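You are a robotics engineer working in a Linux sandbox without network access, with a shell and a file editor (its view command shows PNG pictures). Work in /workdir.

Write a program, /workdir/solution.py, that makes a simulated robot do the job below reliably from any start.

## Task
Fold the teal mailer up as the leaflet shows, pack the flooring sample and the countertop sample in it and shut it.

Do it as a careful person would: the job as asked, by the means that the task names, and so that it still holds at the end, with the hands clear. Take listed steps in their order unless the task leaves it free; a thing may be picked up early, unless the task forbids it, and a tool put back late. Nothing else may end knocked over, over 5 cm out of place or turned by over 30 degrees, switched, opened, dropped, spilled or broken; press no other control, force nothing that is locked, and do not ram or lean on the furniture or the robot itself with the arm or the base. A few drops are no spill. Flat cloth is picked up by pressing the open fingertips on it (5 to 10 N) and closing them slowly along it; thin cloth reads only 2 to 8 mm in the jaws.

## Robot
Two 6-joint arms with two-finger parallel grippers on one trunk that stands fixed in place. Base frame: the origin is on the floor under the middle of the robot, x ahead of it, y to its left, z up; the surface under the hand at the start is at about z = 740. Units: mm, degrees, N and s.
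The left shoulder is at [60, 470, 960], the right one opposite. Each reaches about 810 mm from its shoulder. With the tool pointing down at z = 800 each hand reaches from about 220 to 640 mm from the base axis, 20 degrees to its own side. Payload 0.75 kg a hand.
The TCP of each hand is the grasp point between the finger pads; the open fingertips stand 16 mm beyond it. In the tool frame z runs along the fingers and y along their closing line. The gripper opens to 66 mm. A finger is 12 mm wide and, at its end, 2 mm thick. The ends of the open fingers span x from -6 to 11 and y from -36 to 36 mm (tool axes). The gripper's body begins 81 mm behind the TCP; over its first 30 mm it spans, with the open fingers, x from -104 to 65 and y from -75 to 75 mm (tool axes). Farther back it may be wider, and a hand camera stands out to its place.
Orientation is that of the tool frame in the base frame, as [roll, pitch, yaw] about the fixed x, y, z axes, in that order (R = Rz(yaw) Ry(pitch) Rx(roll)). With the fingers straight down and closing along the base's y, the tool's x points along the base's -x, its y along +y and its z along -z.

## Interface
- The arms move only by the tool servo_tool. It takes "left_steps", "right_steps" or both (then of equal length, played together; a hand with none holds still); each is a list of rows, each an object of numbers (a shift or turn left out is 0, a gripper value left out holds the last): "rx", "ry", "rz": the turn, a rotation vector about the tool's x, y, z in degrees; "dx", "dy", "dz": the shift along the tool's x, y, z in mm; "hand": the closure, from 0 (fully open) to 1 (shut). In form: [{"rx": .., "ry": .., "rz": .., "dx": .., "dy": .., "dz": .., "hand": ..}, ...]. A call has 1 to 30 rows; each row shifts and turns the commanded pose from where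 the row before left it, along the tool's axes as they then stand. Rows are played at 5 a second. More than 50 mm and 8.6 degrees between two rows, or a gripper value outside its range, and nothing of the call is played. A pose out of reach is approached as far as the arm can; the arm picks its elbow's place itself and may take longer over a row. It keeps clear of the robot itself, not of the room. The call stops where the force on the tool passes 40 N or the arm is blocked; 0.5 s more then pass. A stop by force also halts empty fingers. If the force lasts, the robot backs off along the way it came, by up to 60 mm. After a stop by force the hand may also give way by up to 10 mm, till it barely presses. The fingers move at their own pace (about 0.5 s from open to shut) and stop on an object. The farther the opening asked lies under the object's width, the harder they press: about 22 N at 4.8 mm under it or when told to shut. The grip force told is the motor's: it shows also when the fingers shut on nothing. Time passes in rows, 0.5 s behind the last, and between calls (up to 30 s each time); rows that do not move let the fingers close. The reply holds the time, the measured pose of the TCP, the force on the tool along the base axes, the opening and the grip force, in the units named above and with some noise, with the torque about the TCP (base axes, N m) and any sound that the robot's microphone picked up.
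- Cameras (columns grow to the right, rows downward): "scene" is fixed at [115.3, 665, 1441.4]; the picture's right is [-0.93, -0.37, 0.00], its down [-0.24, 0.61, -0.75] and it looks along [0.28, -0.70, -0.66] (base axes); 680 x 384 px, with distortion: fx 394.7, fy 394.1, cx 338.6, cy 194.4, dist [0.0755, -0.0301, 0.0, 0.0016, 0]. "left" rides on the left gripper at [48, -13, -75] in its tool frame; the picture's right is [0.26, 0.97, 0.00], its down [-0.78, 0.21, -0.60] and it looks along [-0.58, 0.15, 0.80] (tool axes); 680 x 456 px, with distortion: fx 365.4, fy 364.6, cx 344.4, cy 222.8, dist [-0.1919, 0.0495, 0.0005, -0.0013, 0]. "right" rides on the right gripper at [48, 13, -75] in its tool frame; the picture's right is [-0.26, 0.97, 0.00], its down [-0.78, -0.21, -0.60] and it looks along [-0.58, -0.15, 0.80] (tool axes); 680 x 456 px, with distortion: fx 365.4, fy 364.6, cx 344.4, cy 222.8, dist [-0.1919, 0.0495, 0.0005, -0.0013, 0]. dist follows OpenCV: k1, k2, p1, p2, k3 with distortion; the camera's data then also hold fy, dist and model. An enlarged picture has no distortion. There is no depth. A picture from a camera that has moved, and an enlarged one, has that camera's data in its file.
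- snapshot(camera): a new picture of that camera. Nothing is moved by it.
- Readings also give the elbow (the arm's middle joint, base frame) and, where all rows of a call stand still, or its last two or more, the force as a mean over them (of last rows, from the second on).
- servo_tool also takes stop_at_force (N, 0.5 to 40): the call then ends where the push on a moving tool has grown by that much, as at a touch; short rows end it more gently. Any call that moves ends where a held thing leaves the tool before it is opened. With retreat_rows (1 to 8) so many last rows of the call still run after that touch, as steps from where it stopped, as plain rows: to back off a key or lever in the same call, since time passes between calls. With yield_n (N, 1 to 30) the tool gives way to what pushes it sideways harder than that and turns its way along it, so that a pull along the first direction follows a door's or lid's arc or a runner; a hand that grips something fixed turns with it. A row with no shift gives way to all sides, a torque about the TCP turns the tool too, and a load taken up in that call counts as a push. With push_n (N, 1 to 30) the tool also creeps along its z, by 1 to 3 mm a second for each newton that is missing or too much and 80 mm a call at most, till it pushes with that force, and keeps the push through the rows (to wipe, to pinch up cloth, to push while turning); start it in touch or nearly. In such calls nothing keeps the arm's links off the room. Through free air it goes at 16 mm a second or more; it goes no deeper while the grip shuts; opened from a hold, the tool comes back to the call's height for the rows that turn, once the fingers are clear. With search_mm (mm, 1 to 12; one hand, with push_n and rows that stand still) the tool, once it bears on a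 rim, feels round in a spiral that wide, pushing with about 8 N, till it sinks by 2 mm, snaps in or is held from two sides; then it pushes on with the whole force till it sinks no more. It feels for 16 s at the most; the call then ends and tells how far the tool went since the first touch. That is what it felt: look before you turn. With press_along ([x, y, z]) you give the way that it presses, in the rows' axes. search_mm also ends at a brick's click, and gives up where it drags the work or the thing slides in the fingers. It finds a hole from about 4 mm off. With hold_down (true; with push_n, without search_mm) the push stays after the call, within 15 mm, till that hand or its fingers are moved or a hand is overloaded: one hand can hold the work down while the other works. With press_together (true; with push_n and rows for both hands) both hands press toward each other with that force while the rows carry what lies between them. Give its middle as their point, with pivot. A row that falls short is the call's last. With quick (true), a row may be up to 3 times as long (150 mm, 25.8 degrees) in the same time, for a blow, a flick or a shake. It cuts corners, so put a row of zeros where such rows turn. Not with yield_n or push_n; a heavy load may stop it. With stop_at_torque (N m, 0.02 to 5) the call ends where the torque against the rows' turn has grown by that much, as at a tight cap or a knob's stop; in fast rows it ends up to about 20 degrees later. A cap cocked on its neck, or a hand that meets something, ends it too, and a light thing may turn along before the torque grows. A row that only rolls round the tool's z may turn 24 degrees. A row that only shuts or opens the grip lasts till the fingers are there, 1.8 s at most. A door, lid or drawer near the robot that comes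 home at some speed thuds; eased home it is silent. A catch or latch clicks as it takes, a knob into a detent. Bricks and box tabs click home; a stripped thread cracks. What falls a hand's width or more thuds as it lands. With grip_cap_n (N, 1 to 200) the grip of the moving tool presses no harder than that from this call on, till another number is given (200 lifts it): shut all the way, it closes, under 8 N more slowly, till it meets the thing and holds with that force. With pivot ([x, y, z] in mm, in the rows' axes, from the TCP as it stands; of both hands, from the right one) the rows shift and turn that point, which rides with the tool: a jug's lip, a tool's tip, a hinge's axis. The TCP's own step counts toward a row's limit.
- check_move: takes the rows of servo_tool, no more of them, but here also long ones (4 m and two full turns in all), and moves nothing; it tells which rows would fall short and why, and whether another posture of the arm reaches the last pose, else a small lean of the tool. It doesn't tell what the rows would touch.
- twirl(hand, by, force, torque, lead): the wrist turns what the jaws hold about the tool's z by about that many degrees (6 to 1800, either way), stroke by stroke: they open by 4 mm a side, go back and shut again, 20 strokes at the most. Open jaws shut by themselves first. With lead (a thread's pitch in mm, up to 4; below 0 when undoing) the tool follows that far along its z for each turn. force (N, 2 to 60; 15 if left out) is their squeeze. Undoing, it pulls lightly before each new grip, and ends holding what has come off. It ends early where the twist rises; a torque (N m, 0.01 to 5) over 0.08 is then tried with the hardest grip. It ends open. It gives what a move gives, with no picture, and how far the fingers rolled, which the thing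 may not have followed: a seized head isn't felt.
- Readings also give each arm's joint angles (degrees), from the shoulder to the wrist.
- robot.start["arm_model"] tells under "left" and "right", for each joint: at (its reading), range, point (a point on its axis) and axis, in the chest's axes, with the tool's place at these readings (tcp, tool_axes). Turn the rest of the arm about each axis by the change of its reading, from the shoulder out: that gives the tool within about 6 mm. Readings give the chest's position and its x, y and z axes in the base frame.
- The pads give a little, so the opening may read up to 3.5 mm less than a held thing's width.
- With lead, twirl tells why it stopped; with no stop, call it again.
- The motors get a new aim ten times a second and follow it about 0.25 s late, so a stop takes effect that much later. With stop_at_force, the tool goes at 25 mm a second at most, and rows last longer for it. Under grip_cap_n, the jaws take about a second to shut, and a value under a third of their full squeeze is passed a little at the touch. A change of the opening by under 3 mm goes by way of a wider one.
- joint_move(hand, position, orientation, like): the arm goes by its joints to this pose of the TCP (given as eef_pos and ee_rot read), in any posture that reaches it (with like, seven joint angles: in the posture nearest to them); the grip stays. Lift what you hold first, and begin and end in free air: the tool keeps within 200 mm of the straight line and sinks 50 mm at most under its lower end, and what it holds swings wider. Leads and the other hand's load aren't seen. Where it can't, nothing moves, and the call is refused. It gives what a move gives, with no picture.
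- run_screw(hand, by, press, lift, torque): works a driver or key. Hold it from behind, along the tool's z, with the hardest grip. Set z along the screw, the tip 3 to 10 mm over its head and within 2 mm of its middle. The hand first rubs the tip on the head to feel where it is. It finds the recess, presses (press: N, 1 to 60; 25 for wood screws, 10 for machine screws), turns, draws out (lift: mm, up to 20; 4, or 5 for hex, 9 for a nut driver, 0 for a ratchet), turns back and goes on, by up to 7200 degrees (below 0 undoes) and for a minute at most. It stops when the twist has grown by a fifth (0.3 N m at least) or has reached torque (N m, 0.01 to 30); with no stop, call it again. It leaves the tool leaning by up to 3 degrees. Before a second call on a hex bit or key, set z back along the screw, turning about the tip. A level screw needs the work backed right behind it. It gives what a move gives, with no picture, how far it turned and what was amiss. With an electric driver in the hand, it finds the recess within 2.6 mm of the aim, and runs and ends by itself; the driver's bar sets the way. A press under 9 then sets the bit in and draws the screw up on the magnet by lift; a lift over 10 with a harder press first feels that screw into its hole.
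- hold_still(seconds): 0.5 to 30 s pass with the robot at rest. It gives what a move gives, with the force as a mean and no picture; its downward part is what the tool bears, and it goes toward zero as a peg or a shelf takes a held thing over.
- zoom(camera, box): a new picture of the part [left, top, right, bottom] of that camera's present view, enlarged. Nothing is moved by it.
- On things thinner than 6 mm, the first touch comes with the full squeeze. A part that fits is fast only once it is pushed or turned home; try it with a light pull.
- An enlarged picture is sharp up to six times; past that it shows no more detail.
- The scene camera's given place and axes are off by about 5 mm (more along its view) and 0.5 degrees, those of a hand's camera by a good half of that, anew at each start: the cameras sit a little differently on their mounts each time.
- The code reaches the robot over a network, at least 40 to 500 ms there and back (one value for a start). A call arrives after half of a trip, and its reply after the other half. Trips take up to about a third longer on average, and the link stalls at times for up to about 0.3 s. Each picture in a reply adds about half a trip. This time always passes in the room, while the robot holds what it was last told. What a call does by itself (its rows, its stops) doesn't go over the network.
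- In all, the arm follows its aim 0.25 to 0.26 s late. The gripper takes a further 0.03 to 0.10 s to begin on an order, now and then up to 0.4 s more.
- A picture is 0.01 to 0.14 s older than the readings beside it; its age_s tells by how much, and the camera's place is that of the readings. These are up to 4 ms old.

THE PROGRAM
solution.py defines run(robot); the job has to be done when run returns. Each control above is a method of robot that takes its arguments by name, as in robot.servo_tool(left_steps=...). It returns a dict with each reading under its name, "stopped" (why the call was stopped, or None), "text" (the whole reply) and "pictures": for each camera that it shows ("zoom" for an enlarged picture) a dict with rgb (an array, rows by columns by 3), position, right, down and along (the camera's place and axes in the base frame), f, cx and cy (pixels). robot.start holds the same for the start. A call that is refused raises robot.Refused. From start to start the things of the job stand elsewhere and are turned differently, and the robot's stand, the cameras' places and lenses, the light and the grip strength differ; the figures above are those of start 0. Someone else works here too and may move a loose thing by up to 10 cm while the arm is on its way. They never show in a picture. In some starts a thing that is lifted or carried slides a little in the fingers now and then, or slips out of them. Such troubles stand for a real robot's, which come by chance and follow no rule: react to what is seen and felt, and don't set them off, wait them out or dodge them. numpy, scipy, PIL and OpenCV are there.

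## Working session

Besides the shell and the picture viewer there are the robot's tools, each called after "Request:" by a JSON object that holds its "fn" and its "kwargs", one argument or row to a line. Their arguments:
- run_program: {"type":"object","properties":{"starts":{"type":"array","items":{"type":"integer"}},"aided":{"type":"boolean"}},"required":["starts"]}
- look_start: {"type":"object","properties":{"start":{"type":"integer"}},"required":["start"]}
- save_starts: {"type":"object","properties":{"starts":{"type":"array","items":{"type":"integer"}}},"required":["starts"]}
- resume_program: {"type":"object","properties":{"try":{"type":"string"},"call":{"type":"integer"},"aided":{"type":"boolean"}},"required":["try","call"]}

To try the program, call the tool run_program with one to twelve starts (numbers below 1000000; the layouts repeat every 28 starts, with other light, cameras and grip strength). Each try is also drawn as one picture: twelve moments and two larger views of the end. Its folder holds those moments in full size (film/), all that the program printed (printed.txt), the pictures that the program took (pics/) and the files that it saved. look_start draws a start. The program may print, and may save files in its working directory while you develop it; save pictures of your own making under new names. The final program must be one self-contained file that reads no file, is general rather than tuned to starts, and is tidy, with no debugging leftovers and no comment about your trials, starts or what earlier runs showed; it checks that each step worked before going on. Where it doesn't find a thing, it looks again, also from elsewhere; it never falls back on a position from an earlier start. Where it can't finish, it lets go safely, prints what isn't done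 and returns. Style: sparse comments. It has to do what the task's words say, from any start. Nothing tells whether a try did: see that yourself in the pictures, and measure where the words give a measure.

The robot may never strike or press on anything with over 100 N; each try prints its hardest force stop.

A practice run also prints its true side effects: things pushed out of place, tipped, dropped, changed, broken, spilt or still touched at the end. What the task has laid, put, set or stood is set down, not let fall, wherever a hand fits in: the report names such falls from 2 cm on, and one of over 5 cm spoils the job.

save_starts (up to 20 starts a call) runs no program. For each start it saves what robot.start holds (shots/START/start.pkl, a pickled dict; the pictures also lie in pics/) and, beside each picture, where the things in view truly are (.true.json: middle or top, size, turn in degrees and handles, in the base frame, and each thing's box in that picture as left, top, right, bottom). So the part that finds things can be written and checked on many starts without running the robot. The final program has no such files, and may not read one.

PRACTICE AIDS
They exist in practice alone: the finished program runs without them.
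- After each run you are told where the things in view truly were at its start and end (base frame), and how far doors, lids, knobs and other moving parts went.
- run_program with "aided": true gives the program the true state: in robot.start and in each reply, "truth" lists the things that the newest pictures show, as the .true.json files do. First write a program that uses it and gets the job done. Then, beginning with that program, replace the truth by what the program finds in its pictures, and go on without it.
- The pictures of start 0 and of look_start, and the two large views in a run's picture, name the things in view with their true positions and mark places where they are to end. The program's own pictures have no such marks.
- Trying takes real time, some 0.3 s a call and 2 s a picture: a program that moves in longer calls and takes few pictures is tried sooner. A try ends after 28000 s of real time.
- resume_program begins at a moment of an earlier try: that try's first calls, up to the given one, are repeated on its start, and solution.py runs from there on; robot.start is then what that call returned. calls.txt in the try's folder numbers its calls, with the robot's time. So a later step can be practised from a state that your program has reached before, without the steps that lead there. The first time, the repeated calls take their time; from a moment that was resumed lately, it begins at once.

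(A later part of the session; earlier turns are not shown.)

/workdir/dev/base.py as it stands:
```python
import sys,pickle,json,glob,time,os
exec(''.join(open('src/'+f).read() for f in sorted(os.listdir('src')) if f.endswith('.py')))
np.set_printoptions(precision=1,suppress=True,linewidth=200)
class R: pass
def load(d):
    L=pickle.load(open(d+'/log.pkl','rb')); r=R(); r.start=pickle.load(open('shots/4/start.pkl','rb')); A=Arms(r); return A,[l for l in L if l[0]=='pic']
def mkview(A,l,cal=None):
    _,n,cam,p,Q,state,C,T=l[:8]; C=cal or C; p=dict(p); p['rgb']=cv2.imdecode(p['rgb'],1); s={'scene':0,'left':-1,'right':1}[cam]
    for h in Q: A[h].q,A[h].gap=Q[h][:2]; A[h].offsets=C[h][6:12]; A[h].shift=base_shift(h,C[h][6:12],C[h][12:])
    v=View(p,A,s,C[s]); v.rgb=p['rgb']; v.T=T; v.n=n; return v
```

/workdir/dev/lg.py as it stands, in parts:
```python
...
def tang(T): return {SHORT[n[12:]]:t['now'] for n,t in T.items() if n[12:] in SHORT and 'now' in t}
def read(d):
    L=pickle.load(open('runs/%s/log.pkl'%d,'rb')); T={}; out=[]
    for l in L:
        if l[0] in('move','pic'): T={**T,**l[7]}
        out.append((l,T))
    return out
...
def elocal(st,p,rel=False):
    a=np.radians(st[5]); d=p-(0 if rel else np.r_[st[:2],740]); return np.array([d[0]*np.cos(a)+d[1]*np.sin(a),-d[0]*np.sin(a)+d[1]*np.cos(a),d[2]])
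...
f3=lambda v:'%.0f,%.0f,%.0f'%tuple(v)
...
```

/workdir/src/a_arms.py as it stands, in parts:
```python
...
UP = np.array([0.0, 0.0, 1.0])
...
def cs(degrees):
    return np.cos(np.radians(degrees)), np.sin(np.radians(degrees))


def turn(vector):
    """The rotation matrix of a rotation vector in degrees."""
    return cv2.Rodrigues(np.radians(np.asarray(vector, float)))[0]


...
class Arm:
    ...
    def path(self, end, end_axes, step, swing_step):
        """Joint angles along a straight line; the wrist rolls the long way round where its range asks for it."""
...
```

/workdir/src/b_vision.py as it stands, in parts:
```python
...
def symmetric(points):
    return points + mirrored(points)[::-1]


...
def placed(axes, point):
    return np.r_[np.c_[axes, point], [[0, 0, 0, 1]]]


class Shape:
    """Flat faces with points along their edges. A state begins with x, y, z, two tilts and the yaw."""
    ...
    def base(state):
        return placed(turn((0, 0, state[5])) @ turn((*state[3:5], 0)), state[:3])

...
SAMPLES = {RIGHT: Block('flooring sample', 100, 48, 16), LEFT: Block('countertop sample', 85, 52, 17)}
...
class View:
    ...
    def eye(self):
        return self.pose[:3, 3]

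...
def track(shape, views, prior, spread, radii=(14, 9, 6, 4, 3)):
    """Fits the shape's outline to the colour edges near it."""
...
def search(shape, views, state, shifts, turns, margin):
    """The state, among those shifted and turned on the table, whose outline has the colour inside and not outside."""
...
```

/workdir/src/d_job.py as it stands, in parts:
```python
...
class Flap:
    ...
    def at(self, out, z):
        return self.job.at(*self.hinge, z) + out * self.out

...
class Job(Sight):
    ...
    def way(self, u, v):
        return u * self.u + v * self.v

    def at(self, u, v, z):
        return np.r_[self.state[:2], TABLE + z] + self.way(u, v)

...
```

```bash
cd /workdir; python3 dev/lg.py 083_start75 m 776 795 both; python3 dev/lg.py 083_start75 m 1150 1168 both; python3 dev/pv.py 083_start75 1166,1167,1168 raw
```

```text
== 083_start75
776 t>reopen>hold_rim>calm R(315,-188,220 e2,-1,0 F-1,-2,-0 g65.6) L(-87,-8,68 e-1,0,-0 F0,1,12 g0.1) M402,24,742/-57/1 f=89 b=84 l=54 t=61 Rfe=90 Rbe=90 Ro=90 Rr=91 Ri=88 Rw=94 Lfe=90 Lbe=89 Lo=90 Lr=90 Li=89 Lw=98  
777 shut>reopen>swing_lid R(101,-59,135 e-1,-5,-4 F-1,-10,3 g65.6) L(-87,-8,68 e-1,0,-0 F1,1,12 g0.1) M402,24,741/-57/0   
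781 shut>reopen>swing_lid R(51,-57,136 e-1,-4,-5 F2,11,-6 g65.6) L(-88,-8,68 e-1,0,-0 F-0,0,12 g0.1) M402,24,741/-57/0   
782 n>swing_lid>pinch>grip R(50,-56,141 e-2,-3,1 F2,3,-2 g1.9) L(-88,-8,68 e-1,0,-0 F0,0,12 g0.1) M403,24,741/-57/0 l=51 t=47  
783 shut>reopen>swing_lid R(49,43,208 e-1,-13,7 F-0,-18,7 g1.9) L(-88,-8,68 e-1,0,-0 F1,0,13 g0.1) M403,24,741/-57/0 l=3 t=44  
784 en>swing_lid>halt>sync R(49,43,208 e-0,0,0 F0,2,0 g1.9) L(-88,-8,68 e0,-0,0 F1,1,12 g0.1) M403,24,741/-57/0   
785 en>swing_lid>halt>sync R(49,43,208 e-0,0,0 F-0,2,0 g1.9) L(-88,-8,69 e0,-0,0 F-3,-1,2 g0.1) M403,24,741/-57/0   
   785 !! an arm was stopped: out of reach shut>reopen>swing_lid>halt>sync
786 eopen>withdraw>release R(49,43,208 e-0,-0,0 F-0,1,1 g1.9) L(-125,-9,99 e1,-1,-1 F5,1,-5 g24.9) M403,24,742/-57/0   
787 t>reopen>withdraw>lift R(49,43,208 e-0,-0,0 F0,3,0 g1.9) L(-127,-8,129 e-0,1,-1 F-1,0,-5 g24.9) M403,24,742/-57/0   
788 t>reopen>withdraw>rest R(200,-223,169 e0,1,-1 F-1,9,0 g65.8) L(-239,54,169 e1,2,-1 F-4,-1,-0 g64.1) M406,11,741/-62/0 l=19 t=49  
792 look_at_lid>stand_back R(315,-157,220 e0,1,-0 F-3,-7,-3 g65.8) L(-275,159,220 e-0,-1,-0 F-4,-7,-2 g64.1) M406,11,741/-62/0   
== 083_start75
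1150 shut>reopen>swing_lid R(102,18,195 e0,-1,-2 F-1,-15,3 g66.4) L(-91,-4,68 e-1,2,-1 F2,1,11 g0.2) M451,-12,742/-66/0 f=88 b=84 l=14 t=50 Rfe=90 Rbe=90 Ro=90 Rr=91 Ri=89 Rw=95 Lfe=90 Lbe=89 Lo=90 Lr=90 Li=90 Lw=98  
1154 shut>reopen>swing_lid R(51,16,190 e-1,-1,-4 F1,5,1 g66.3) L(-92,-5,68 e-1,2,-1 F1,2,11 g0.2) M451,-12,742/-66/0 Rw=98  
1155 n>swing_lid>pinch>grip R(51,17,191 e-1,-0,-2 F1,-4,3 g2.1) L(-92,-5,68 e-1,2,-1 F2,1,11 g0.2) M451,-11,741/-66/0 l=15 Rw=95  
1156 shut>reopen>swing_lid R(49,53,203 e-3,-13,2 F-1,-28,2 g2.1) L(-92,-5,68 e-1,2,-1 F0,0,12 g0.2) M451,-11,742/-66/1 l=0 t=44  
1157 en>swing_lid>halt>sync R(49,53,203 e-0,0,0 F-0,8,-1 g2.1) L(-92,-5,68 e-0,0,-0 F-0,0,13 g0.2) M451,-11,742/-66/1 Lbe=90  
1158 en>swing_lid>halt>sync R(49,53,203 e-0,0,0 F0,6,-1 g2.1) L(-92,-5,68 e0,-0,0 F-1,-0,2 g0.2) M452,-11,742/-66/1   
   1158 !! an arm was stopped: out of reach shut>reopen>swing_lid>halt>sync
1159 eopen>withdraw>release R(49,53,203 e-0,0,0 F0,5,-1 g2.1) L(-129,-4,98 e1,1,-2 F6,4,-5 g24.8) M452,-11,742/-66/1   
1160 t>reopen>withdraw>lift R(49,53,203 e-0,-0,0 F0,5,-1 g2.1) L(-130,-2,129 e0,3,-1 F-1,1,-4 g24.8) M452,-11,742/-66/1   
1161 t>reopen>withdraw>rest R(177,-224,169 e-0,-0,-1 F-2,8,-1 g65.8) L(-297,-13,170 e1,1,-0 F0,0,-5 g65.6) M454,-13,741/-67/0   
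1165 look_at_lid>stand_back R(306,-122,219 e2,1,-1 F-3,-8,-4 g65.8) L(-311,148,218 e-2,1,-2 F-4,-8,-3 g65.6) M454,-13,741/-67/0   
   1168 !! could not open the lid again shut>reopen>done>look_at_lid>look
```

View /workdir/dev/t.png

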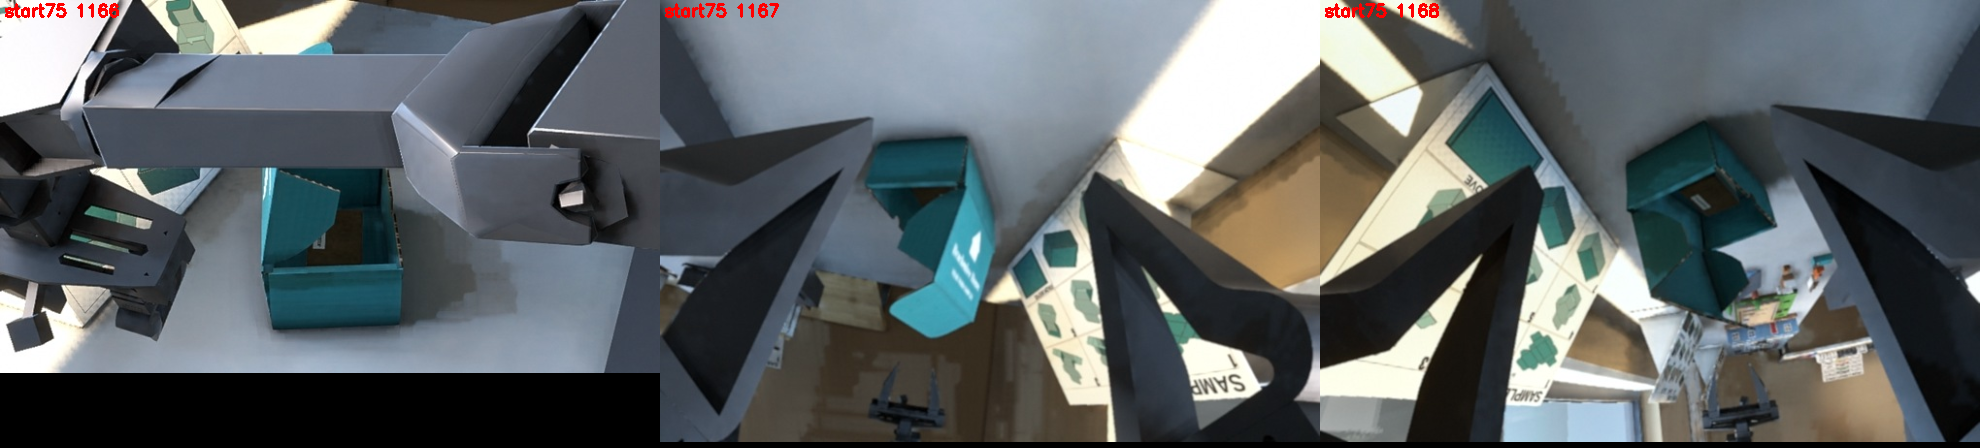

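```bash
cd /workdir; cat > dev/g1.py <<'E'
import sys,glob; sys.path.insert(0,'dev')
from lg import *
for d in sorted(glob.glob('runs/08[123]_*')):
    d=d[5:]; R=read(d); rows=[]
    mv=[(l,T) for l,T in R if l[0]=='move']
    for i,(l,T) in enumerate(mv):
        if l[8][-1][0]!='x' and 'sweep_wing' in [n for n,_ in l[8]] and 'sweep_wing' not in [n for n,_ in mv[i-1][0][8]]:
            h=l[4][0]; A0=tang(mv[i-1][1]); k=('wing',h); s='%s %s lid%.0f est%.0f w0=%.0f'%(d[-7:],'LR'[h>0],A0['back']+A0['lid']-90,l[6][7]+l[6][8]-90,A0[k])
            for l2,T2 in mv[i+1:i+4]:
                a=l2[5][h]; s+=' | %s g%.0f w%.0f'%(f3(elocal(l2[6],a[0])),a[3],tang(T2)[k])
            print(s)
E
python3 dev/g1.py; cat dev/k4.py | head -40; cat dev/base.py; cat dev/dry3.py
```

```text
_start0 R lid-13 est-12 w0=0 | 56,57,111 g42 w124 | 53,66,110 g5 w172 | 148,58,147 g65 w101
_start0 L lid-13 est-12 w0=0 | -54,56,110 g42 w131 | -50,65,109 g6 w172 | -147,60,145 g65 w97
_start1 R lid-13 est-11 w0=0 | 56,54,108 g42 w122 | 52,65,107 g5 w172 | 148,59,146 g65 w101
_start1 L lid-12 est-12 w0=0 | -52,55,107 g42 w128 | -49,64,106 g6 w172 | -145,58,144 g65 w101
start10 R lid-15 est-14 w0=0 | 54,57,110 g42 w128 | 50,68,111 g6 w172 | 147,61,148 g64 w101
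start10 L lid-17 est-16 w0=0 | -55,57,109 g41 w128 | -53,68,108 g6 w172 | -149,60,144 g65 w101
start13 R lid-13 est-12 w0=0 | 56,56,107 g42 w130 | 53,66,107 g6 w172 | 149,59,144 g65 w98
start13 L lid-16 est-15 w0=0 | -58,56,104 g42 w127 | -54,67,104 g6 w172 | -150,58,142 g65 w101
start17 R lid-16 est-15 w0=0 | 54,58,108 g41 w126 | 50,66,108 g6 w172 | 146,59,144 g65 w101
start17 L lid-16 est-15 w0=0 | -56,59,109 g42 w129 | -52,68,109 g6 w172 | -148,62,147 g65 w101
_start2 R lid-16 est-15 w0=0 | 53,61,107 g42 w132 | 48,67,106 g7 w172 | 145,63,142 g65 w101
_start2 L lid-18 est-18 w0=0 | -58,59,106 g42 w129 | -52,68,106 g6 w172 | -148,60,141 g65 w101
start20 R lid-17 est-17 w0=0 | 53,59,108 g42 w132 | 48,67,107 g7 w172 | 145,60,144 g65 w101
start20 L lid-19 est-19 w0=0 | -54,60,111 g42 w132 | -49,68,110 g7 w172 | -146,60,145 g64 w101
start25 R lid-14 est-13 w0=0 | 55,58,106 g42 w125 | 53,66,106 g5 w172 | 148,58,142 g65 w101
start25 L lid-14 est-13 w0=0 | -56,55,107 g42 w130 | -53,64,107 g6 w172 | -149,56,142 g65 w101
_start4 R lid-11 est-10 w0=0 | 52,50,106 g42 w127 | 48,61,106 g6 w172 | 145,52,141 g64 w101
_start4 L lid-11 est-10 w0=0 | -56,55,106 g42 w129 | -52,64,106 g6 w172 | -149,58,142 g65 w101
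_start7 R lid-14 est-13 w0=0 | 54,60,106 g41 w130 | 51,69,105 g6 w172 | 147,63,142 g65 w101
_start7 L lid-16 est-16 w0=0 | -55,56,106 g42 w128 | -51,64,105 g7 w172 | -149,60,141 g65 w101
start34 R lid-14 est-12 w0=0 | 54,57,110 g41 w128 | 51,68,109 g10 w167 | 147,60,146 g66 w96
start34 L lid-16 est-13 w0=0 | -53,55,110 g41 w130 | -49,66,110 g10 w167 | -146,58,144 g65 w97
start36 R lid-14 est-13 w0=0 | 57,59,108 g42 w126 | 54,68,107 g10 w166 | 149,59,144 g65 w96
start36 L lid-16 est-15 w0=0 | -58,56,104 g41 w126 | -54,65,104 g10 w165 | -149,57,140 g65 w95
start39 R lid-15 est-14 w0=0 | 51,58,105 g42 w129 | 48,68,104 g10 w169 | 143,61,142 g65 w99
start39 L lid-18 est-17 w0=0 | -53,57,107 g42 w128 | -49,65,107 g10 w169 | -146,57,143 g65 w99
start42 R lid-14 est-12 w0=0 | 54,57,107 g42 w129 | 51,67,107 g10 w167 | 147,59,145 g65 w97
start42 L lid-16 est-16 w0=0 | -54,54,106 g42 w126 | -51,65,105 g11 w167 | -146,56,140 g65 w97
start43 R lid-15 est-14 w0=0 | 51,58,103 g41 w128 | 48,68,103 g11 w168 | 143,60,139 g66 w100
start43 L lid-17 est-16 w0=0 | -53,57,106 g42 w128 | -50,67,106 g13 w165 | -146,60,144 g65 w100
start44 R lid-13 est-12 w0=0 | 53,54,106 g42 w130 | 50,66,106 g13 w163 | 145,57,141 g65 w98
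start44 L lid-15 est-14 w0=0 | -54,58,107 g42 w132 | -50,68,106 g10 w168 | -147,61,141 g65 w98
start31 R lid-17 est-15 w0=0 | 54,56,109 g42 w130 | 50,66,109 g10 w168 | 147,57,146 g65 w98
start31 L lid-16 est-16 w0=0 | -54,54,105 g42 w124 | -52,65,105 g11 w166 | -147,56,141 g65 w96
start33 R lid-14 est-12 w0=0 | 115,126,100 g66 w0 | 56,56,106 g42 w128 | 53,65,105 g10 w166
start33 L lid-16 est-15 w0=-1 | -57,55,108 g42 w126 | -54,65,107 g10 w168 | -150,57,142 g66 w97
start37 R lid-17 est-15 w0=0 | 56,56,109 g42 w125 | 52,68,109 g10 w167 | 147,57,145 g66 w96
start37 L lid-17 est-16 w0=0 | -53,59,107 g42 w131 | -49,68,107 g10 w167 | -146,60,143 g66 w96
start49 R lid-15 est-14 w0=0 | 54,55,106 g42 w128 | 51,65,106 g10 w167 | 147,56,140 g64 w96
start49 L lid-15 est-14 w0=0 | -51,54,108 g42 w130 | -48,65,107 g10 w167 | -145,58,144 g64 w97
start51 R lid-14 est-14 w0=0 | 55,58,109 g42 w124 | 51,68,109 g10 w166 | 149,61,145 g66 w93
start51 L lid-17 est-17 w0=0 | -54,55,108 g42 w131 | -52,65,106 g10 w167 | -148,58,141 g65 w98
start52 R lid-16 est-16 w0=0 | 57,58,108 g41 w129 | 54,68,107 g10 w167 | 150,59,143 g66 w96
start52 L lid-17 est-15 w0=0 | -57,58,106 g42 w129 | -53,68,105 g10 w167 | -148,59,141 g65 w97
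start54 R lid-16 est-15 w0=0 | 54,58,110 g42 w127 | 50,69,110 g10 w167 | 146,60,144 g65 w97
start54 L lid-18 est-16 w0=-1 | -56,60,104 g42 w131 | -52,70,104 g9 w170 | -147,62,142 g65 w100
start55 R lid-13 est-12 w0=0 | 54,55,105 g42 w128 | 50,65,105 g10 w168 | 147,57,141 g65 w97
start55 L lid-15 est-15 w0=0 | -53,53,105 g42 w124 | -50,64,105 g9 w169 | -146,56,142 g65 w98
start67 R lid-12 est-12 w0=0 | 54,55,107 g41 w124 | 50,65,106 g10 w164 | 145,59,142 g65 w96
start67 L lid-13 est-12 w0=0 | -52,55,105 g42 w126 | -49,65,105 g11 w168 | -145,58,142 g65 w97
start68 R lid-12 est-10 w0=0 | 54,56,106 g42 w129 | 50,65,106 g10 w167 | 147,56,142 g66 w91
start68 L lid-15 est-14 w0=0 | -50,56,106 g42 w127 | -42,58,104 g38 w131 | -144,60,141 g66 w76
start68 L lid-19 est-17 w0=76 | -58,65,108 g51 w83 | -51,70,108 g51 w85 | -142,59,144 g65 w76
start74 R lid-14 est-13 w0=0 | 57,58,103 g42 w128 | 54,66,104 g10 w166 | 148,60,140 g65 w96
start74 L lid-16 est-16 w0=0 | -55,61,110 g42 w130 | -51,70,109 g10 w167 | -146,62,146 g65 w96
start75 R lid-15 est-14 w0=0 | 56,56,105 g42 w125 | 52,65,105 g10 w165 | 146,57,143 g65 w94
start75 L lid-15 est-14 w0=0 | -54,55,106 g42 w126 | -50,66,105 g10 w168 | -147,59,142 g66 w98
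exec(open('dev/k2.py').read().split('def maps')[0]); rng=np.random.default_rng(0); S=Sight.__new__(Sight); bad=[]; n=0; cross=0
for d,k,v,sh,st,f in V:
    if f<.95: continue
    n+=1
    if S.fit_sample(sh,v,search(sh,[v],st+np.r_[rng.normal(0,8,2),0,0,0,0]*[1,1,1,1,1,0] if 0 else np.r_[st[:2]+rng.normal(0,8,2),TABLE,0,0,0],grid(20,20,4),range(0,180,10),5)) is None: bad.append((d,k))
    o=[s for s in SAMPLES.values() if s is not sh][0]; cross+=S.fit_sample(o,v,st) is not None
print(n,bad,cross); lo=[]
for d,l,T,g,c in SV:
    if l[2]!='scene' and l[8][-2][0]=='grasp':
        v=mkview(A,l); sh=min(SAMPLES.values(),key=lambda s:np.linalg.norm(np.subtract(T[s.name]['centre'][:2],v.eye[:2])) if s.name in T else 1e9)
        fit=track(sh,[v],true(T,sh,g,c),np.array([10,10,1,0,0,12]),(12,9,6,4,3)); lo.append((v.eye[2]<870,round(fit.hits/len(sh.points),2),round(float(fit.share),2),d,l[1]))
for k in(0,1): print(sorted([x[1:] for x in lo if x[0]==k])[:4],sorted([x[2:] for x in lo if x[0]==k])[:4])
import sys,pickle,json,glob,time,os
exec(''.join(open('src/'+f).read() for f in sorted(os.listdir('src')) if f.endswith('.py')))
np.set_printoptions(precision=1,suppress=True,linewidth=200)
class R: pass
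def load(d):
    L=pickle.load(open(d+'/log.pkl','rb')); r=R(); r.start=pickle.load(open('shots/4/start.pkl','rb')); A=Arms(r); return A,[l for l in L if l[0]=='pic']
def mkview(A,l,cal=None):
    _,n,cam,p,Q,state,C,T=l[:8]; C=cal or C; p=dict(p); p['rgb']=cv2.imdecode(p['rgb'],1); s={'scene':0,'left':-1,'right':1}[cam]
    for h in Q: A[h].q,A[h].gap=Q[h][:2]; A[h].offsets=C[h][6:12]; A[h].shift=base_shift(h,C[h][6:12],C[h][12:])
    v=View(p,A,s,C[s]); v.rgb=p['rgb']; v.T=T; v.n=n; return v
"""python3 dev/dry2.py [start]: run solution.py on a kinematic fake; prints the least margins per step"""
import sys,pickle,numpy as np,builtins
sys.path.insert(0,'.'); import solution as S
from scipy.spatial.transform import Rotation as Rot
st=pickle.load(open('shots/%s/start.pkl'%(sys.argv[1:] or ['4'])[0],'rb'))
RANGE={s:np.delete(np.array(st['arm_model'][h]['range']),2,0) for s,h in S.NAME.items()}
def grid(x,y,z): return np.array([[a,b,c] for a in np.linspace(*x) for b in np.linspace(*y) for c in np.linspace(*z)])
BODY=np.r_[grid((-18,21,3),(-75,75,9),(-105,-72,3)),grid((-104,-38,4),(-25,25,3),(-140,-100,2)),grid((40,65,2),(-10,10,2),(-92,-68,2)),grid((-40,40,3),(-35,35,3),(-230,-111,5))]
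FING=np.array([[x*t+5.5*(1-t),s*(33+30*t),16-68*t] for t in np.linspace(0,1,8) for x in(-25,31) for s in(1,-1)])
LIM=dict(reach=25,dq=5,lim=12,q5=15,low=35,plate=20,hands=35,row=0,far=20)
class Fake:
    class Refused(Exception): pass
    def __init__(s): s.start=dict(st); s.cmd=None; s.m={}; s.t=0; s.t0=0; s.cap=False
    def note(s,k,v):
        if v<s.m.get(k,(1e9,))[0]: s.m[k]=(v,'%s:%d'%([('top',0)]+[w for w in spy.where() if w[1]>LINE and w[0] not in('call','<lambda>','servo_tool')])[-1])
    def attach(s):
        if s.cmd is None: A=spy.job.arms; s.cmd={k:A[k].command[:2] for k in S.NAME}; s.q={k:A[k].q.copy() for k in S.NAME}; s.g={k:0 for k in S.NAME}
    def reply(s):
        if spy.job is None: return dict(pictures=st['pictures'])
        s.attach(); r=dict(heard='click',t=s.t,stopped=None,text='t:',pictures={**st['pictures'],'zoom':st['pictures']['scene']})
        for k,h in S.NAME.items():
            p,R=S.forward(k,s.q[k]); r[h+'_eef_pos']=p; r[h+'_ee_rot']=Rot.from_matrix(R).as_euler('xyz',degrees=True); r[h+'_joint angles']=np.insert(s.q[k],2,0); r[h+'_contact_force']=np.zeros(3); r[h+'_finger_gap']=66*(1-s.g[k]) if s.g[k]<1 else 60. if s.cap else 49. if any(w[0] in('pack','make_room') for w in spy.where()) else 6.
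        return r
    def servo_tool(s,left_steps=None,right_steps=None,**kw):
        s.attach(); s.cap=kw.get('grip_cap_n',1 if s.cap else 200)<20; W={k:w for k,w in ((-1,left_steps),(1,right_steps)) if w}; s.t+=.7
        for i in range(len(next(iter(W.values())))):
            s.t+=.2
            for k,w in W.items():
                h=S.NAME[k][0]; r=w[i]; p,R=s.cmd[k]; d=np.array([r[x] for x in ('dx','dy','dz')]); t=np.array([r[x] for x in ('rx','ry','rz')])
                s.note('row',min(50-np.linalg.norm(d),(8.6-np.linalg.norm(t))*5))
                p=p+R@d; R=R@S.turn(t); s.cmd[k]=(p,R); s.g[k]=r['hand']; a=spy.job.arms[k]
                s.note(h+'reach',603-np.linalg.norm(p-R[:,2]*199.8-S.shoulder(k)))
                q=S.inverse(k,p,R,s.q[k]); s.note(h+'dq',25-np.abs(q-s.q[k]).max()); lim=np.minimum(q-RANGE[k][:,0],RANGE[k][:,1]-q); s.note(h+'lim%d'%(lim.argmin()+1),lim.min()); s.note(h+'q5',abs(q[4]))
                g=S.gravity(q); q=q+S.SAG*g-a.slack*(S.FRICTION+.1*abs(g))-a.load; P,Q=a.pose(q)
                H=809 if k<0 and any(w[0]=='hold_rim' for w in spy.where()) else 740
                if P[2]<H: q=a.joints(P+[0,0,H-P[2]],Q,q)
                s.q[k]=q
            B={}
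            for k in S.NAME:
                h=S.NAME[k][0]; p,R=S.forward(k,s.q[k]); B[k]=p+BODY@R.T; s.note(h+'far',610-(B[k][:,0]-.25*(B[k][:,2]-740)).max())
                s.note(h+'low',B[k][:,2].min()-740); p,R=s.cmd[k]; K=p+np.r_[BODY,FING]@R.T; s.note(h+"plate",np.maximum(K[:,0]-175,K[:,2]-830).min())
            s.note('hands',np.linalg.norm(B[1][:,None]-B[-1],axis=2).min())
        return s.reply()
    def joint_move(s,**k): return s.reply()
    def hold_still(s,seconds): s.t+=seconds; return s.reply()
    def zoom(s,**k): return s.reply()
    snapshot=zoom
    def failed(s,why): builtins.print('   Failed:',why,spy.where()[-4:])
    def report(s,name):
        builtins.print(name,'..%d %.0fs'%(spy.n,s.t-s.t0),' '.join('%s=%.0f@%s'%(k,*v) for k,v in s.m.items() if v[0]<[x for j,x in LIM.items() if j in k][0])); s.m={}; s.t0=s.t

import json,glob
T={}
for p in glob.glob('shots/%s/pics/*.true.json'%(sys.argv[1:] or ['4'])[0]):
    t=json.load(open(p)); T.update({x['name']:x for x in (t if isinstance(t,list) else t.get('things',t))})
LINE=S.Sight.__init__.__code__.co_firstlineno
def look(s,*guesses):
    for g in guesses: s.state=S.bent(s.state,g[0])
    return 0
def calibrate(s):
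    m=T['teal mailer']; s.state[[0,1,5]]=*m['centre'][:2],m['yaw']; s.rest(-1,1); s.tour()
S.Sight.outline=lambda s,v:S.Fit(s.state,0,0,0); S.Sight.look=look; S.Sight.calibrate=calibrate; S.Sight.view=lambda s,c:getattr(s,'scene',None) or S.View(st['pictures']['scene'],s.arms,0,np.zeros(6)); S.Sight.zoomed=lambda *a:None
S.search=lambda shape,*a:np.r_[T[shape.name]['centre'][:2],740,0,0,T[shape.name]['yaw']]
S.Sight.fit_sample=lambda s,shape,v,state,**k:state

f=Fake(); spy=S.Spy(f); S.DRY=f; S.SPY.append(spy); j=spy.job=S.Job(spy)
side90={(n,s):90 for n in('front ear','back ear','outer','rim','inner') for s in(1,-1)}
for x,y,a in ((340,0,-90),(317,2,-95),(317,-10,-85),(355,15,-78),(345,-15,-100)):
    j.state=S.bent(np.r_[x,y,740,0,0,a,np.zeros(16)],{**side90,'front':89,'back':85,'lid':54,'tuck':55}); j.stand_back(1,-1); f.m={}
    j.reopen(); f.report('retry %s'%((x,y,a),)); j.square_up(); f.report('  square')
for side in (1,-1):
  for u,tilt in ((70,-60),(115,50)):
    j.state=S.bent(np.r_[340,0,740,0,0,-90,np.zeros(16)],{**side90,'front':89,'back':85,'lid':-32}); j.rest(1,-1); f.m={}
    sh=S.SAMPLES[side]; j.holds=lambda *a:None; j.peer(side,j.at(side*55,0,0),185); j.peer(side,j.at(side*125,0,0),185); j.lay_flat(side,sh,np.r_[j.at(side*u,0,45),0,tilt*side,-90],3); f.report('flat %d %d'%(side,u))
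  j.rest(1,-1)
  for x in (190,400,590):
    for y in (22,270,518): j.peer(side,S.sided(side,x,y),185); j.peer(side,S.sided(side,400,350),240)
  f.report('peer')
```

```bash
cd /workdir; cat dev/ed.py; cat > dev/g2.py <<'E'
exec(open('dev/base.py').read())
for d in sorted(glob.glob('runs/083_*')):
    L=pickle.load(open(d+'/log.pkl','rb')); A,P=load(d); P=[l for l in P if 'find_leaning' in [n for n,_ in l[8]]]
    for l in P:
        T=l[7]; t=[(n,T[n]) for n in('flooring sample','countertop sample') if n in T]
        print(d[-7:],l[1],l[2],[(n[:4],np.round(x['centre']).tolist(),round(x['tilt']),round(x['yaw'])) for n,x in t])
E
python3 dev/g2.py; grep -h leaning runs/083_*/printed.txt
```

```text
def sub(f,old,new,count=1):
    s=open(f).read(); assert s.count(old)>=1,(f,old); assert count!=1 or s.count(old)==1,('many',old); open(f,'w').write(s.replace(old,new))
def between(f,a,b,new):
    s=open(f).read(); i=s.index(a); j=s.index(b,i); open(f,'w').write(s[:i]+new+s[j:])
A='src/a_arms.py'; B='src/b_vision.py'; C='src/c_sight.py'; D='src/d_job.py'
start31 657 left [('floo', [340.0, -13.0, 751.0], 0, 90), ('coun', [336.0, 137.0, 748.0], 0, 91)]
start31 659 left [('floo', [340.0, -13.0, 751.0], 0, 90), ('coun', [336.0, 137.0, 748.0], 0, 91)]
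start33 681 left [('floo', [336.0, -7.0, 751.0], 0, -90), ('coun', [360.0, 149.0, 748.0], 0, 90)]
start33 683 left [('floo', [336.0, -7.0, 751.0], 0, -90), ('coun', [360.0, 149.0, 748.0], 0, 90)]
start37 644 left [('floo', [341.0, -3.0, 751.0], 0, -90), ('coun', [341.0, 114.0, 782.0], 67, -90)]
start37 646 left [('floo', [341.0, -3.0, 751.0], 0, -90), ('coun', [341.0, 114.0, 782.0], 67, -90)]
start37 727 left [('floo', [341.0, -4.0, 751.0], 0, -90), ('coun', [341.0, 114.0, 782.0], 67, -90)]
start37 729 left [('floo', [341.0, -4.0, 751.0], 0, -90), ('coun', [341.0, 114.0, 782.0], 67, -90)]
start37 812 left [('floo', [341.0, -4.0, 751.0], 0, -90), ('coun', [341.0, 113.0, 782.0], 67, -90)]
start37 814 left [('floo', [341.0, -4.0, 751.0], 0, -90), ('coun', [341.0, 113.0, 782.0], 67, -90)]
start37 897 left [('floo', [342.0, -5.0, 751.0], 0, -90), ('coun', [341.0, 113.0, 782.0], 67, -90)]
start37 899 left [('floo', [342.0, -5.0, 751.0], 0, -90), ('coun', [341.0, 113.0, 782.0], 67, -90)]
start37 981 left [('floo', [343.0, -7.0, 751.0], 0, -90), ('coun', [341.0, 113.0, 782.0], 66, -90)]
start37 983 left [('floo', [343.0, -7.0, 751.0], 0, -90), ('coun', [341.0, 113.0, 782.0], 66, -90)]
start37 1065 left [('floo', [344.0, -10.0, 751.0], 0, -90), ('coun', [341.0, 112.0, 782.0], 65, -90)]
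start37 1067 left [('floo', [344.0, -10.0, 751.0], 0, -90), ('coun', [341.0, 112.0, 782.0], 65, -90)]
start52 594 right [('floo', [347.0, -67.0, 792.0], 67, 90), ('coun', [493.0, 309.0, 748.0], 0, -1)]
start52 596 right [('floo', [347.0, -67.0, 792.0], 67, 90), ('coun', [493.0, 309.0, 748.0], 0, -1)]
start54 632 left [('floo', [344.0, -3.0, 751.0], 0, -90), ('coun', [368.0, 124.0, 780.0], 55, -90)]
start54 634 left [('floo', [344.0, -3.0, 751.0], 0, -90), ('coun', [368.0, 124.0, 780.0], 55, -90)]
start55 647 left [('floo', [339.0, -2.0, 751.0], 0, 89), ('coun', [336.0, 38.0, 767.0], 180, 89)]
start55 649 left [('floo', [339.0, -2.0, 751.0], 0, 89), ('coun', [336.0, 38.0, 767.0], 180, 89)]
start67 611 right [('floo', [338.0, -63.0, 790.0], 61, -89), ('coun', [436.0, 327.0, 748.0], 0, 149)]
start67 613 right [('floo', [338.0, -63.0, 790.0], 61, -89), ('coun', [436.0, 327.0, 748.0], 0, 149)]
start68 660 left [('floo', [341.0, -5.0, 751.0], 0, -90), ('coun', [330.0, 50.0, 791.0], 36, -90)]
start68 662 left [('floo', [341.0, -5.0, 751.0], 0, -90), ('coun', [330.0, 50.0, 791.0], 36, -90)]
start68 741 left [('floo', [343.0, -8.0, 751.0], 0, -90), ('coun', [331.0, 49.0, 791.0], 35, -89)]
start68 743 left [('floo', [343.0, -8.0, 751.0], 0, -90), ('coun', [331.0, 49.0, 791.0], 35, -89)]
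start74 608 left [('floo', [339.0, -12.0, 751.0], 0, 90), ('coun', [345.0, 33.0, 767.0], 0, 90)]
start74 610 left [('floo', [339.0, -12.0, 751.0], 0, 90), ('coun', [345.0, 33.0, 767.0], 0, 90)]
leaning None ([336.0, 137.0, 748.0], 0, 91.0)
leaning None ([360.0, 149.0, 748.0], 0, 90.0)
leaning None ([341.0, 114.0, 782.0], 67, -90.0)
leaning None ([341.0, 114.0, 782.0], 67, -90.0)
leaning None ([341.0, 113.0, 782.0], 67, -90.0)
leaning None ([341.0, 113.0, 782.0], 67, -90.0)
leaning None ([341.0, 113.0, 782.0], 66, -90.0)
leaning [339. 103. 779.   0. -66. -93.] ([341.0, 112.0, 782.0], 65, -90.0)
leaning [347. -78. 788.   0. -67. -92.] ([347.0, -67.0, 792.0], 67, 90.0)
leaning [363. 118. 776.   0. -57. -93.] ([368.0, 124.0, 780.0], 55, -90.0)
leaning None ([336.0, 38.0, 767.0], 180, 89.0)
leaning [339. -69. 789.   0. -61. -90.] ([338.0, -63.0, 790.0], 61, -89.0)
leaning None ([330.0, 50.0, 791.0], 36, -90.0)
leaning [330.  69. 791.   0.  49. -85.] ([331.0, 49.0, 791.0], 35, -89.0)
leaning None ([345.0, 33.0, 767.0], 0, 90.0)
```

```bash
cd /workdir; python3 dev/pv.py 083_start37 644,646 083_start68 660,662 083_start52 594,596 raw
```

```text
(no output)
```

View /workdir/dev/t.png

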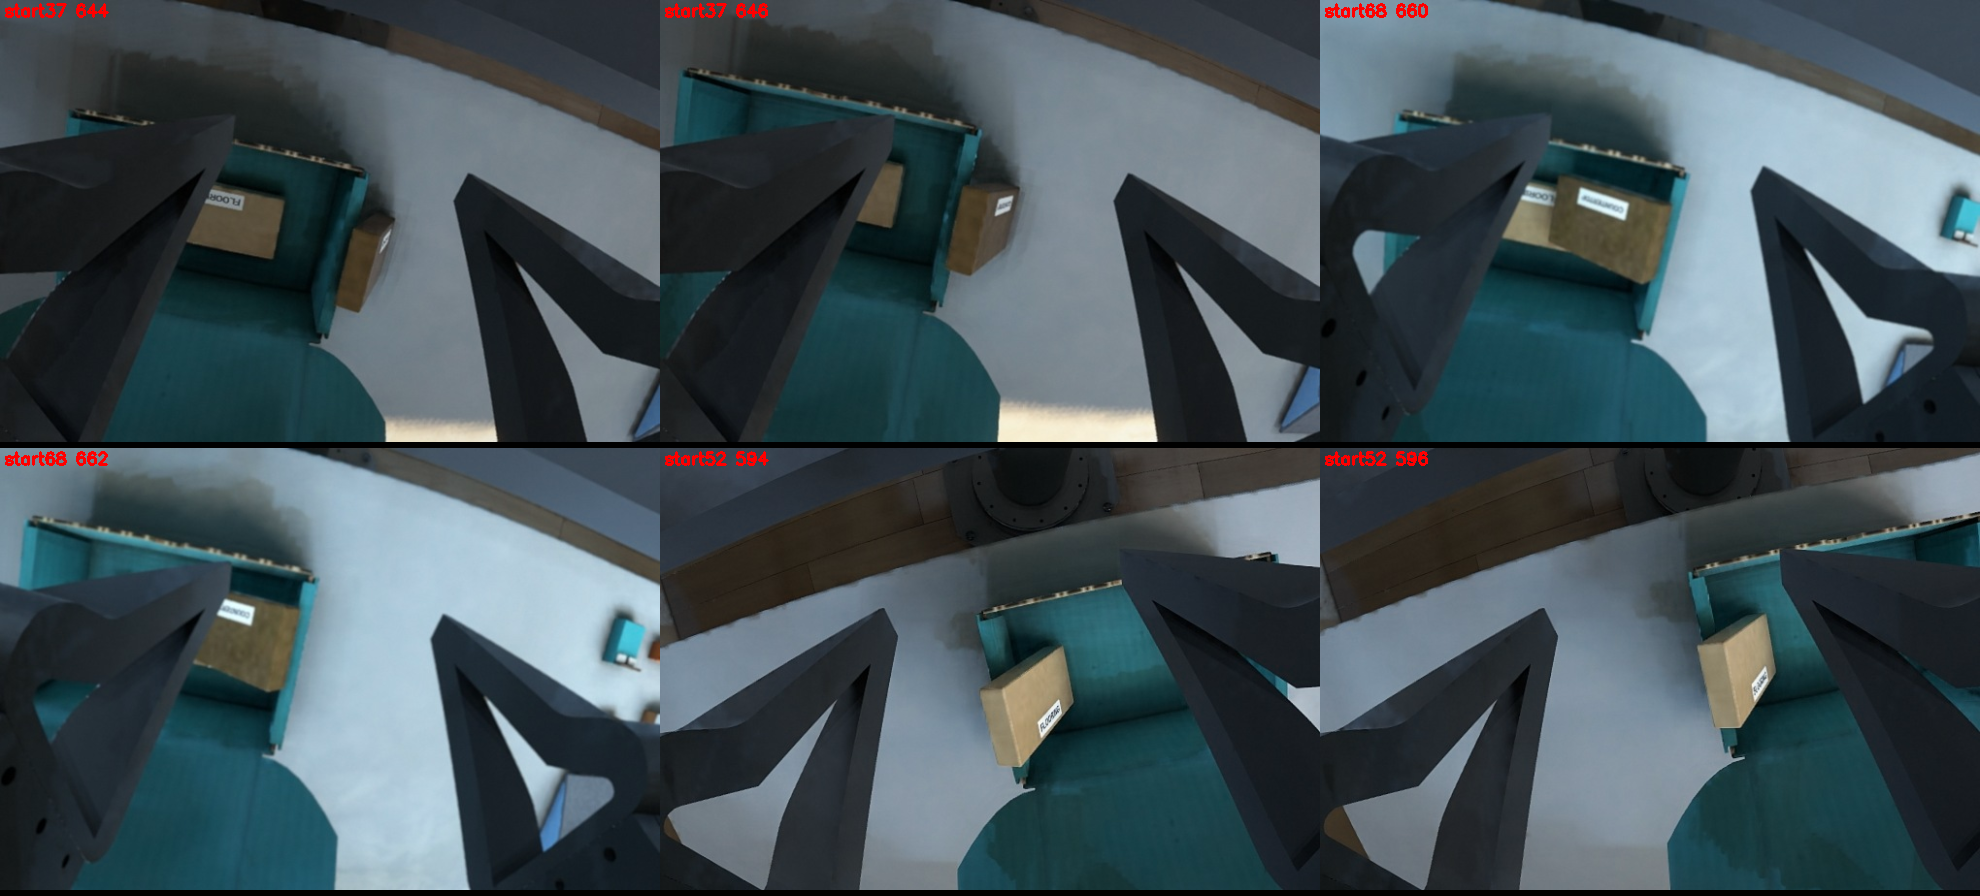

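```bash
cd /workdir; cat > dev/g3.py <<'E'
exec(open('dev/base.py').read())
class Solid(Shape):
    colour, blur = 'warm', 2
    def __init__(self, block):
        x, y, z = block.length / 2, block.width / 2, block.height / 2
        self.places = np.array([placed(np.eye(3), 2 * z * UP)] + [placed(turn((0, 90, 0)), (k * x, 0, z)) for k in (1, -1)]
                               + [placed(turn((90, 0, 0)), (0, k * y, z)) for k in (1, -1)])
        super().__init__([symmetric([(a, -b), (a, b)]) for a, b in ((x, y), (z, y), (z, y), (x, z), (x, z))], 0)
    def frames(self, state):
        return self.base(state) @ self.places
for d in sorted(glob.glob('runs/083_*')):
    A,P=load(d); P=[l for l in P if 'find_leaning' in [n for n,_ in l[8]]]
    for l1,l2 in list(zip(P[::2],P[1::2]))[:2]:
        side={'left':-1,'right':1}[l1[2]]; shape=SAMPLES[side]; height=3 if side>0 else 19; self=Job.__new__(Job); self.state=l1[5]; views=[mkview(A,l) for l in(l1,l2)]
        t0=time.time(); solid=Solid(shape); fits=[]
        shifts=np.array([self.way(u,v) for u in range(-12,13,4) for v in range(-28,29,4)])
        for rise, wall, ground in ((side, 85, height), (-side, 95, 0)):
            for tilt in range(1, 76, 8):
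                c, s = cs(tilt)
                beyond = shape.length / 2 - min(shape.length, (68 - ground) / s)
                state = np.r_[self.at(side * wall + rise * c * beyond, 0, ground + s * shape.length / 2), 0, -rise * tilt, self.state[5]]
                state = search(solid, views, state, shifts, range(-18, 19, 6), 5)
                fits.append(track(solid, views, state, np.array([4, 4, 2, 0, 3, 6]), (6, 4, 3)))
        t=l2[7][shape.name]; print(d[-7:],l1[1],np.round(t['centre']),round(t['tilt']),round(t['yaw']),'%.1fs'%(time.time()-t0))
        for f in sorted(fits,key=lambda f:-f.hits*f.share)[:2]: print('     ',(f.state[:3]+Shape.base(f.state)[:3,2]*8).round(),f.state[4:].round(),f.hits,round(f.share,2))
E
python3 dev/g3.py
```

```text
start31 657 [336. 137. 748.] 0 91 1.3s
      [340. 143. 746.] [ -1. -90.] 136 0.93
      [338. 142. 751.] [-12. -92.] 131 0.91
start33 681 [360. 149. 748.] 0 90 1.3s
      [367. 147. 746.] [ -1. -90.] 124 0.89
      [364. 148. 753.] [-11. -95.] 112 0.84
start37 644 [341. 114. 782.] 67 -90 1.3s
      [342. 110. 782.] [-70. -94.] 142 0.8
      [341. 112. 780.] [-68. -93.] 124 0.78
start37 727 [341. 114. 782.] 67 -90 1.3s
      [342. 110. 782.] [-70. -94.] 148 0.84
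      [341. 111. 780.] [-68. -94.] 136 0.84
start52 594 [347. -67. 792.] 67 90 1.4s
      [350. -70. 790.] [-67. -94.] 130 0.94
      [352. -71. 793.] [-69. -99.] 127 0.88
start54 632 [368. 124. 780.] 55 -90 1.4s
      [367. 124. 775.] [-55. -92.] 147 0.98
      [366. 124. 778.] [-57. -94.] 147 0.97
start55 647 [336.  38. 767.] 180 89 1.4s
      [336.  36. 767.] [ -0. -90.] 77 0.96
      [332.  36. 773.] [  8. -89.] 56 0.76
start67 611 [338. -63. 790.] 61 -89 1.4s
      [342. -61. 791.] [-63. -96.] 119 0.94
      [342. -61. 788.] [-61. -92.] 116 0.91
start68 660 [330.  50. 791.] 36 -90 1.4s
      [330.  51. 791.] [ 41. -86.] 79 0.99
      [331.  49. 788.] [ 33. -90.] 78 1.0
start68 741 [331.  49. 791.] 35 -89 1.4s
      [332.  50. 791.] [ 41. -87.] 80 1.0
      [334.  47. 784.] [ 26. -89.] 75 1.0
start74 608 [345.  33. 767.] 0 90 1.4s
      [346.  39. 767.] [ -0. -89.] 66 0.81
      [343.  38. 773.] [  8. -87.] 55 0.74
```

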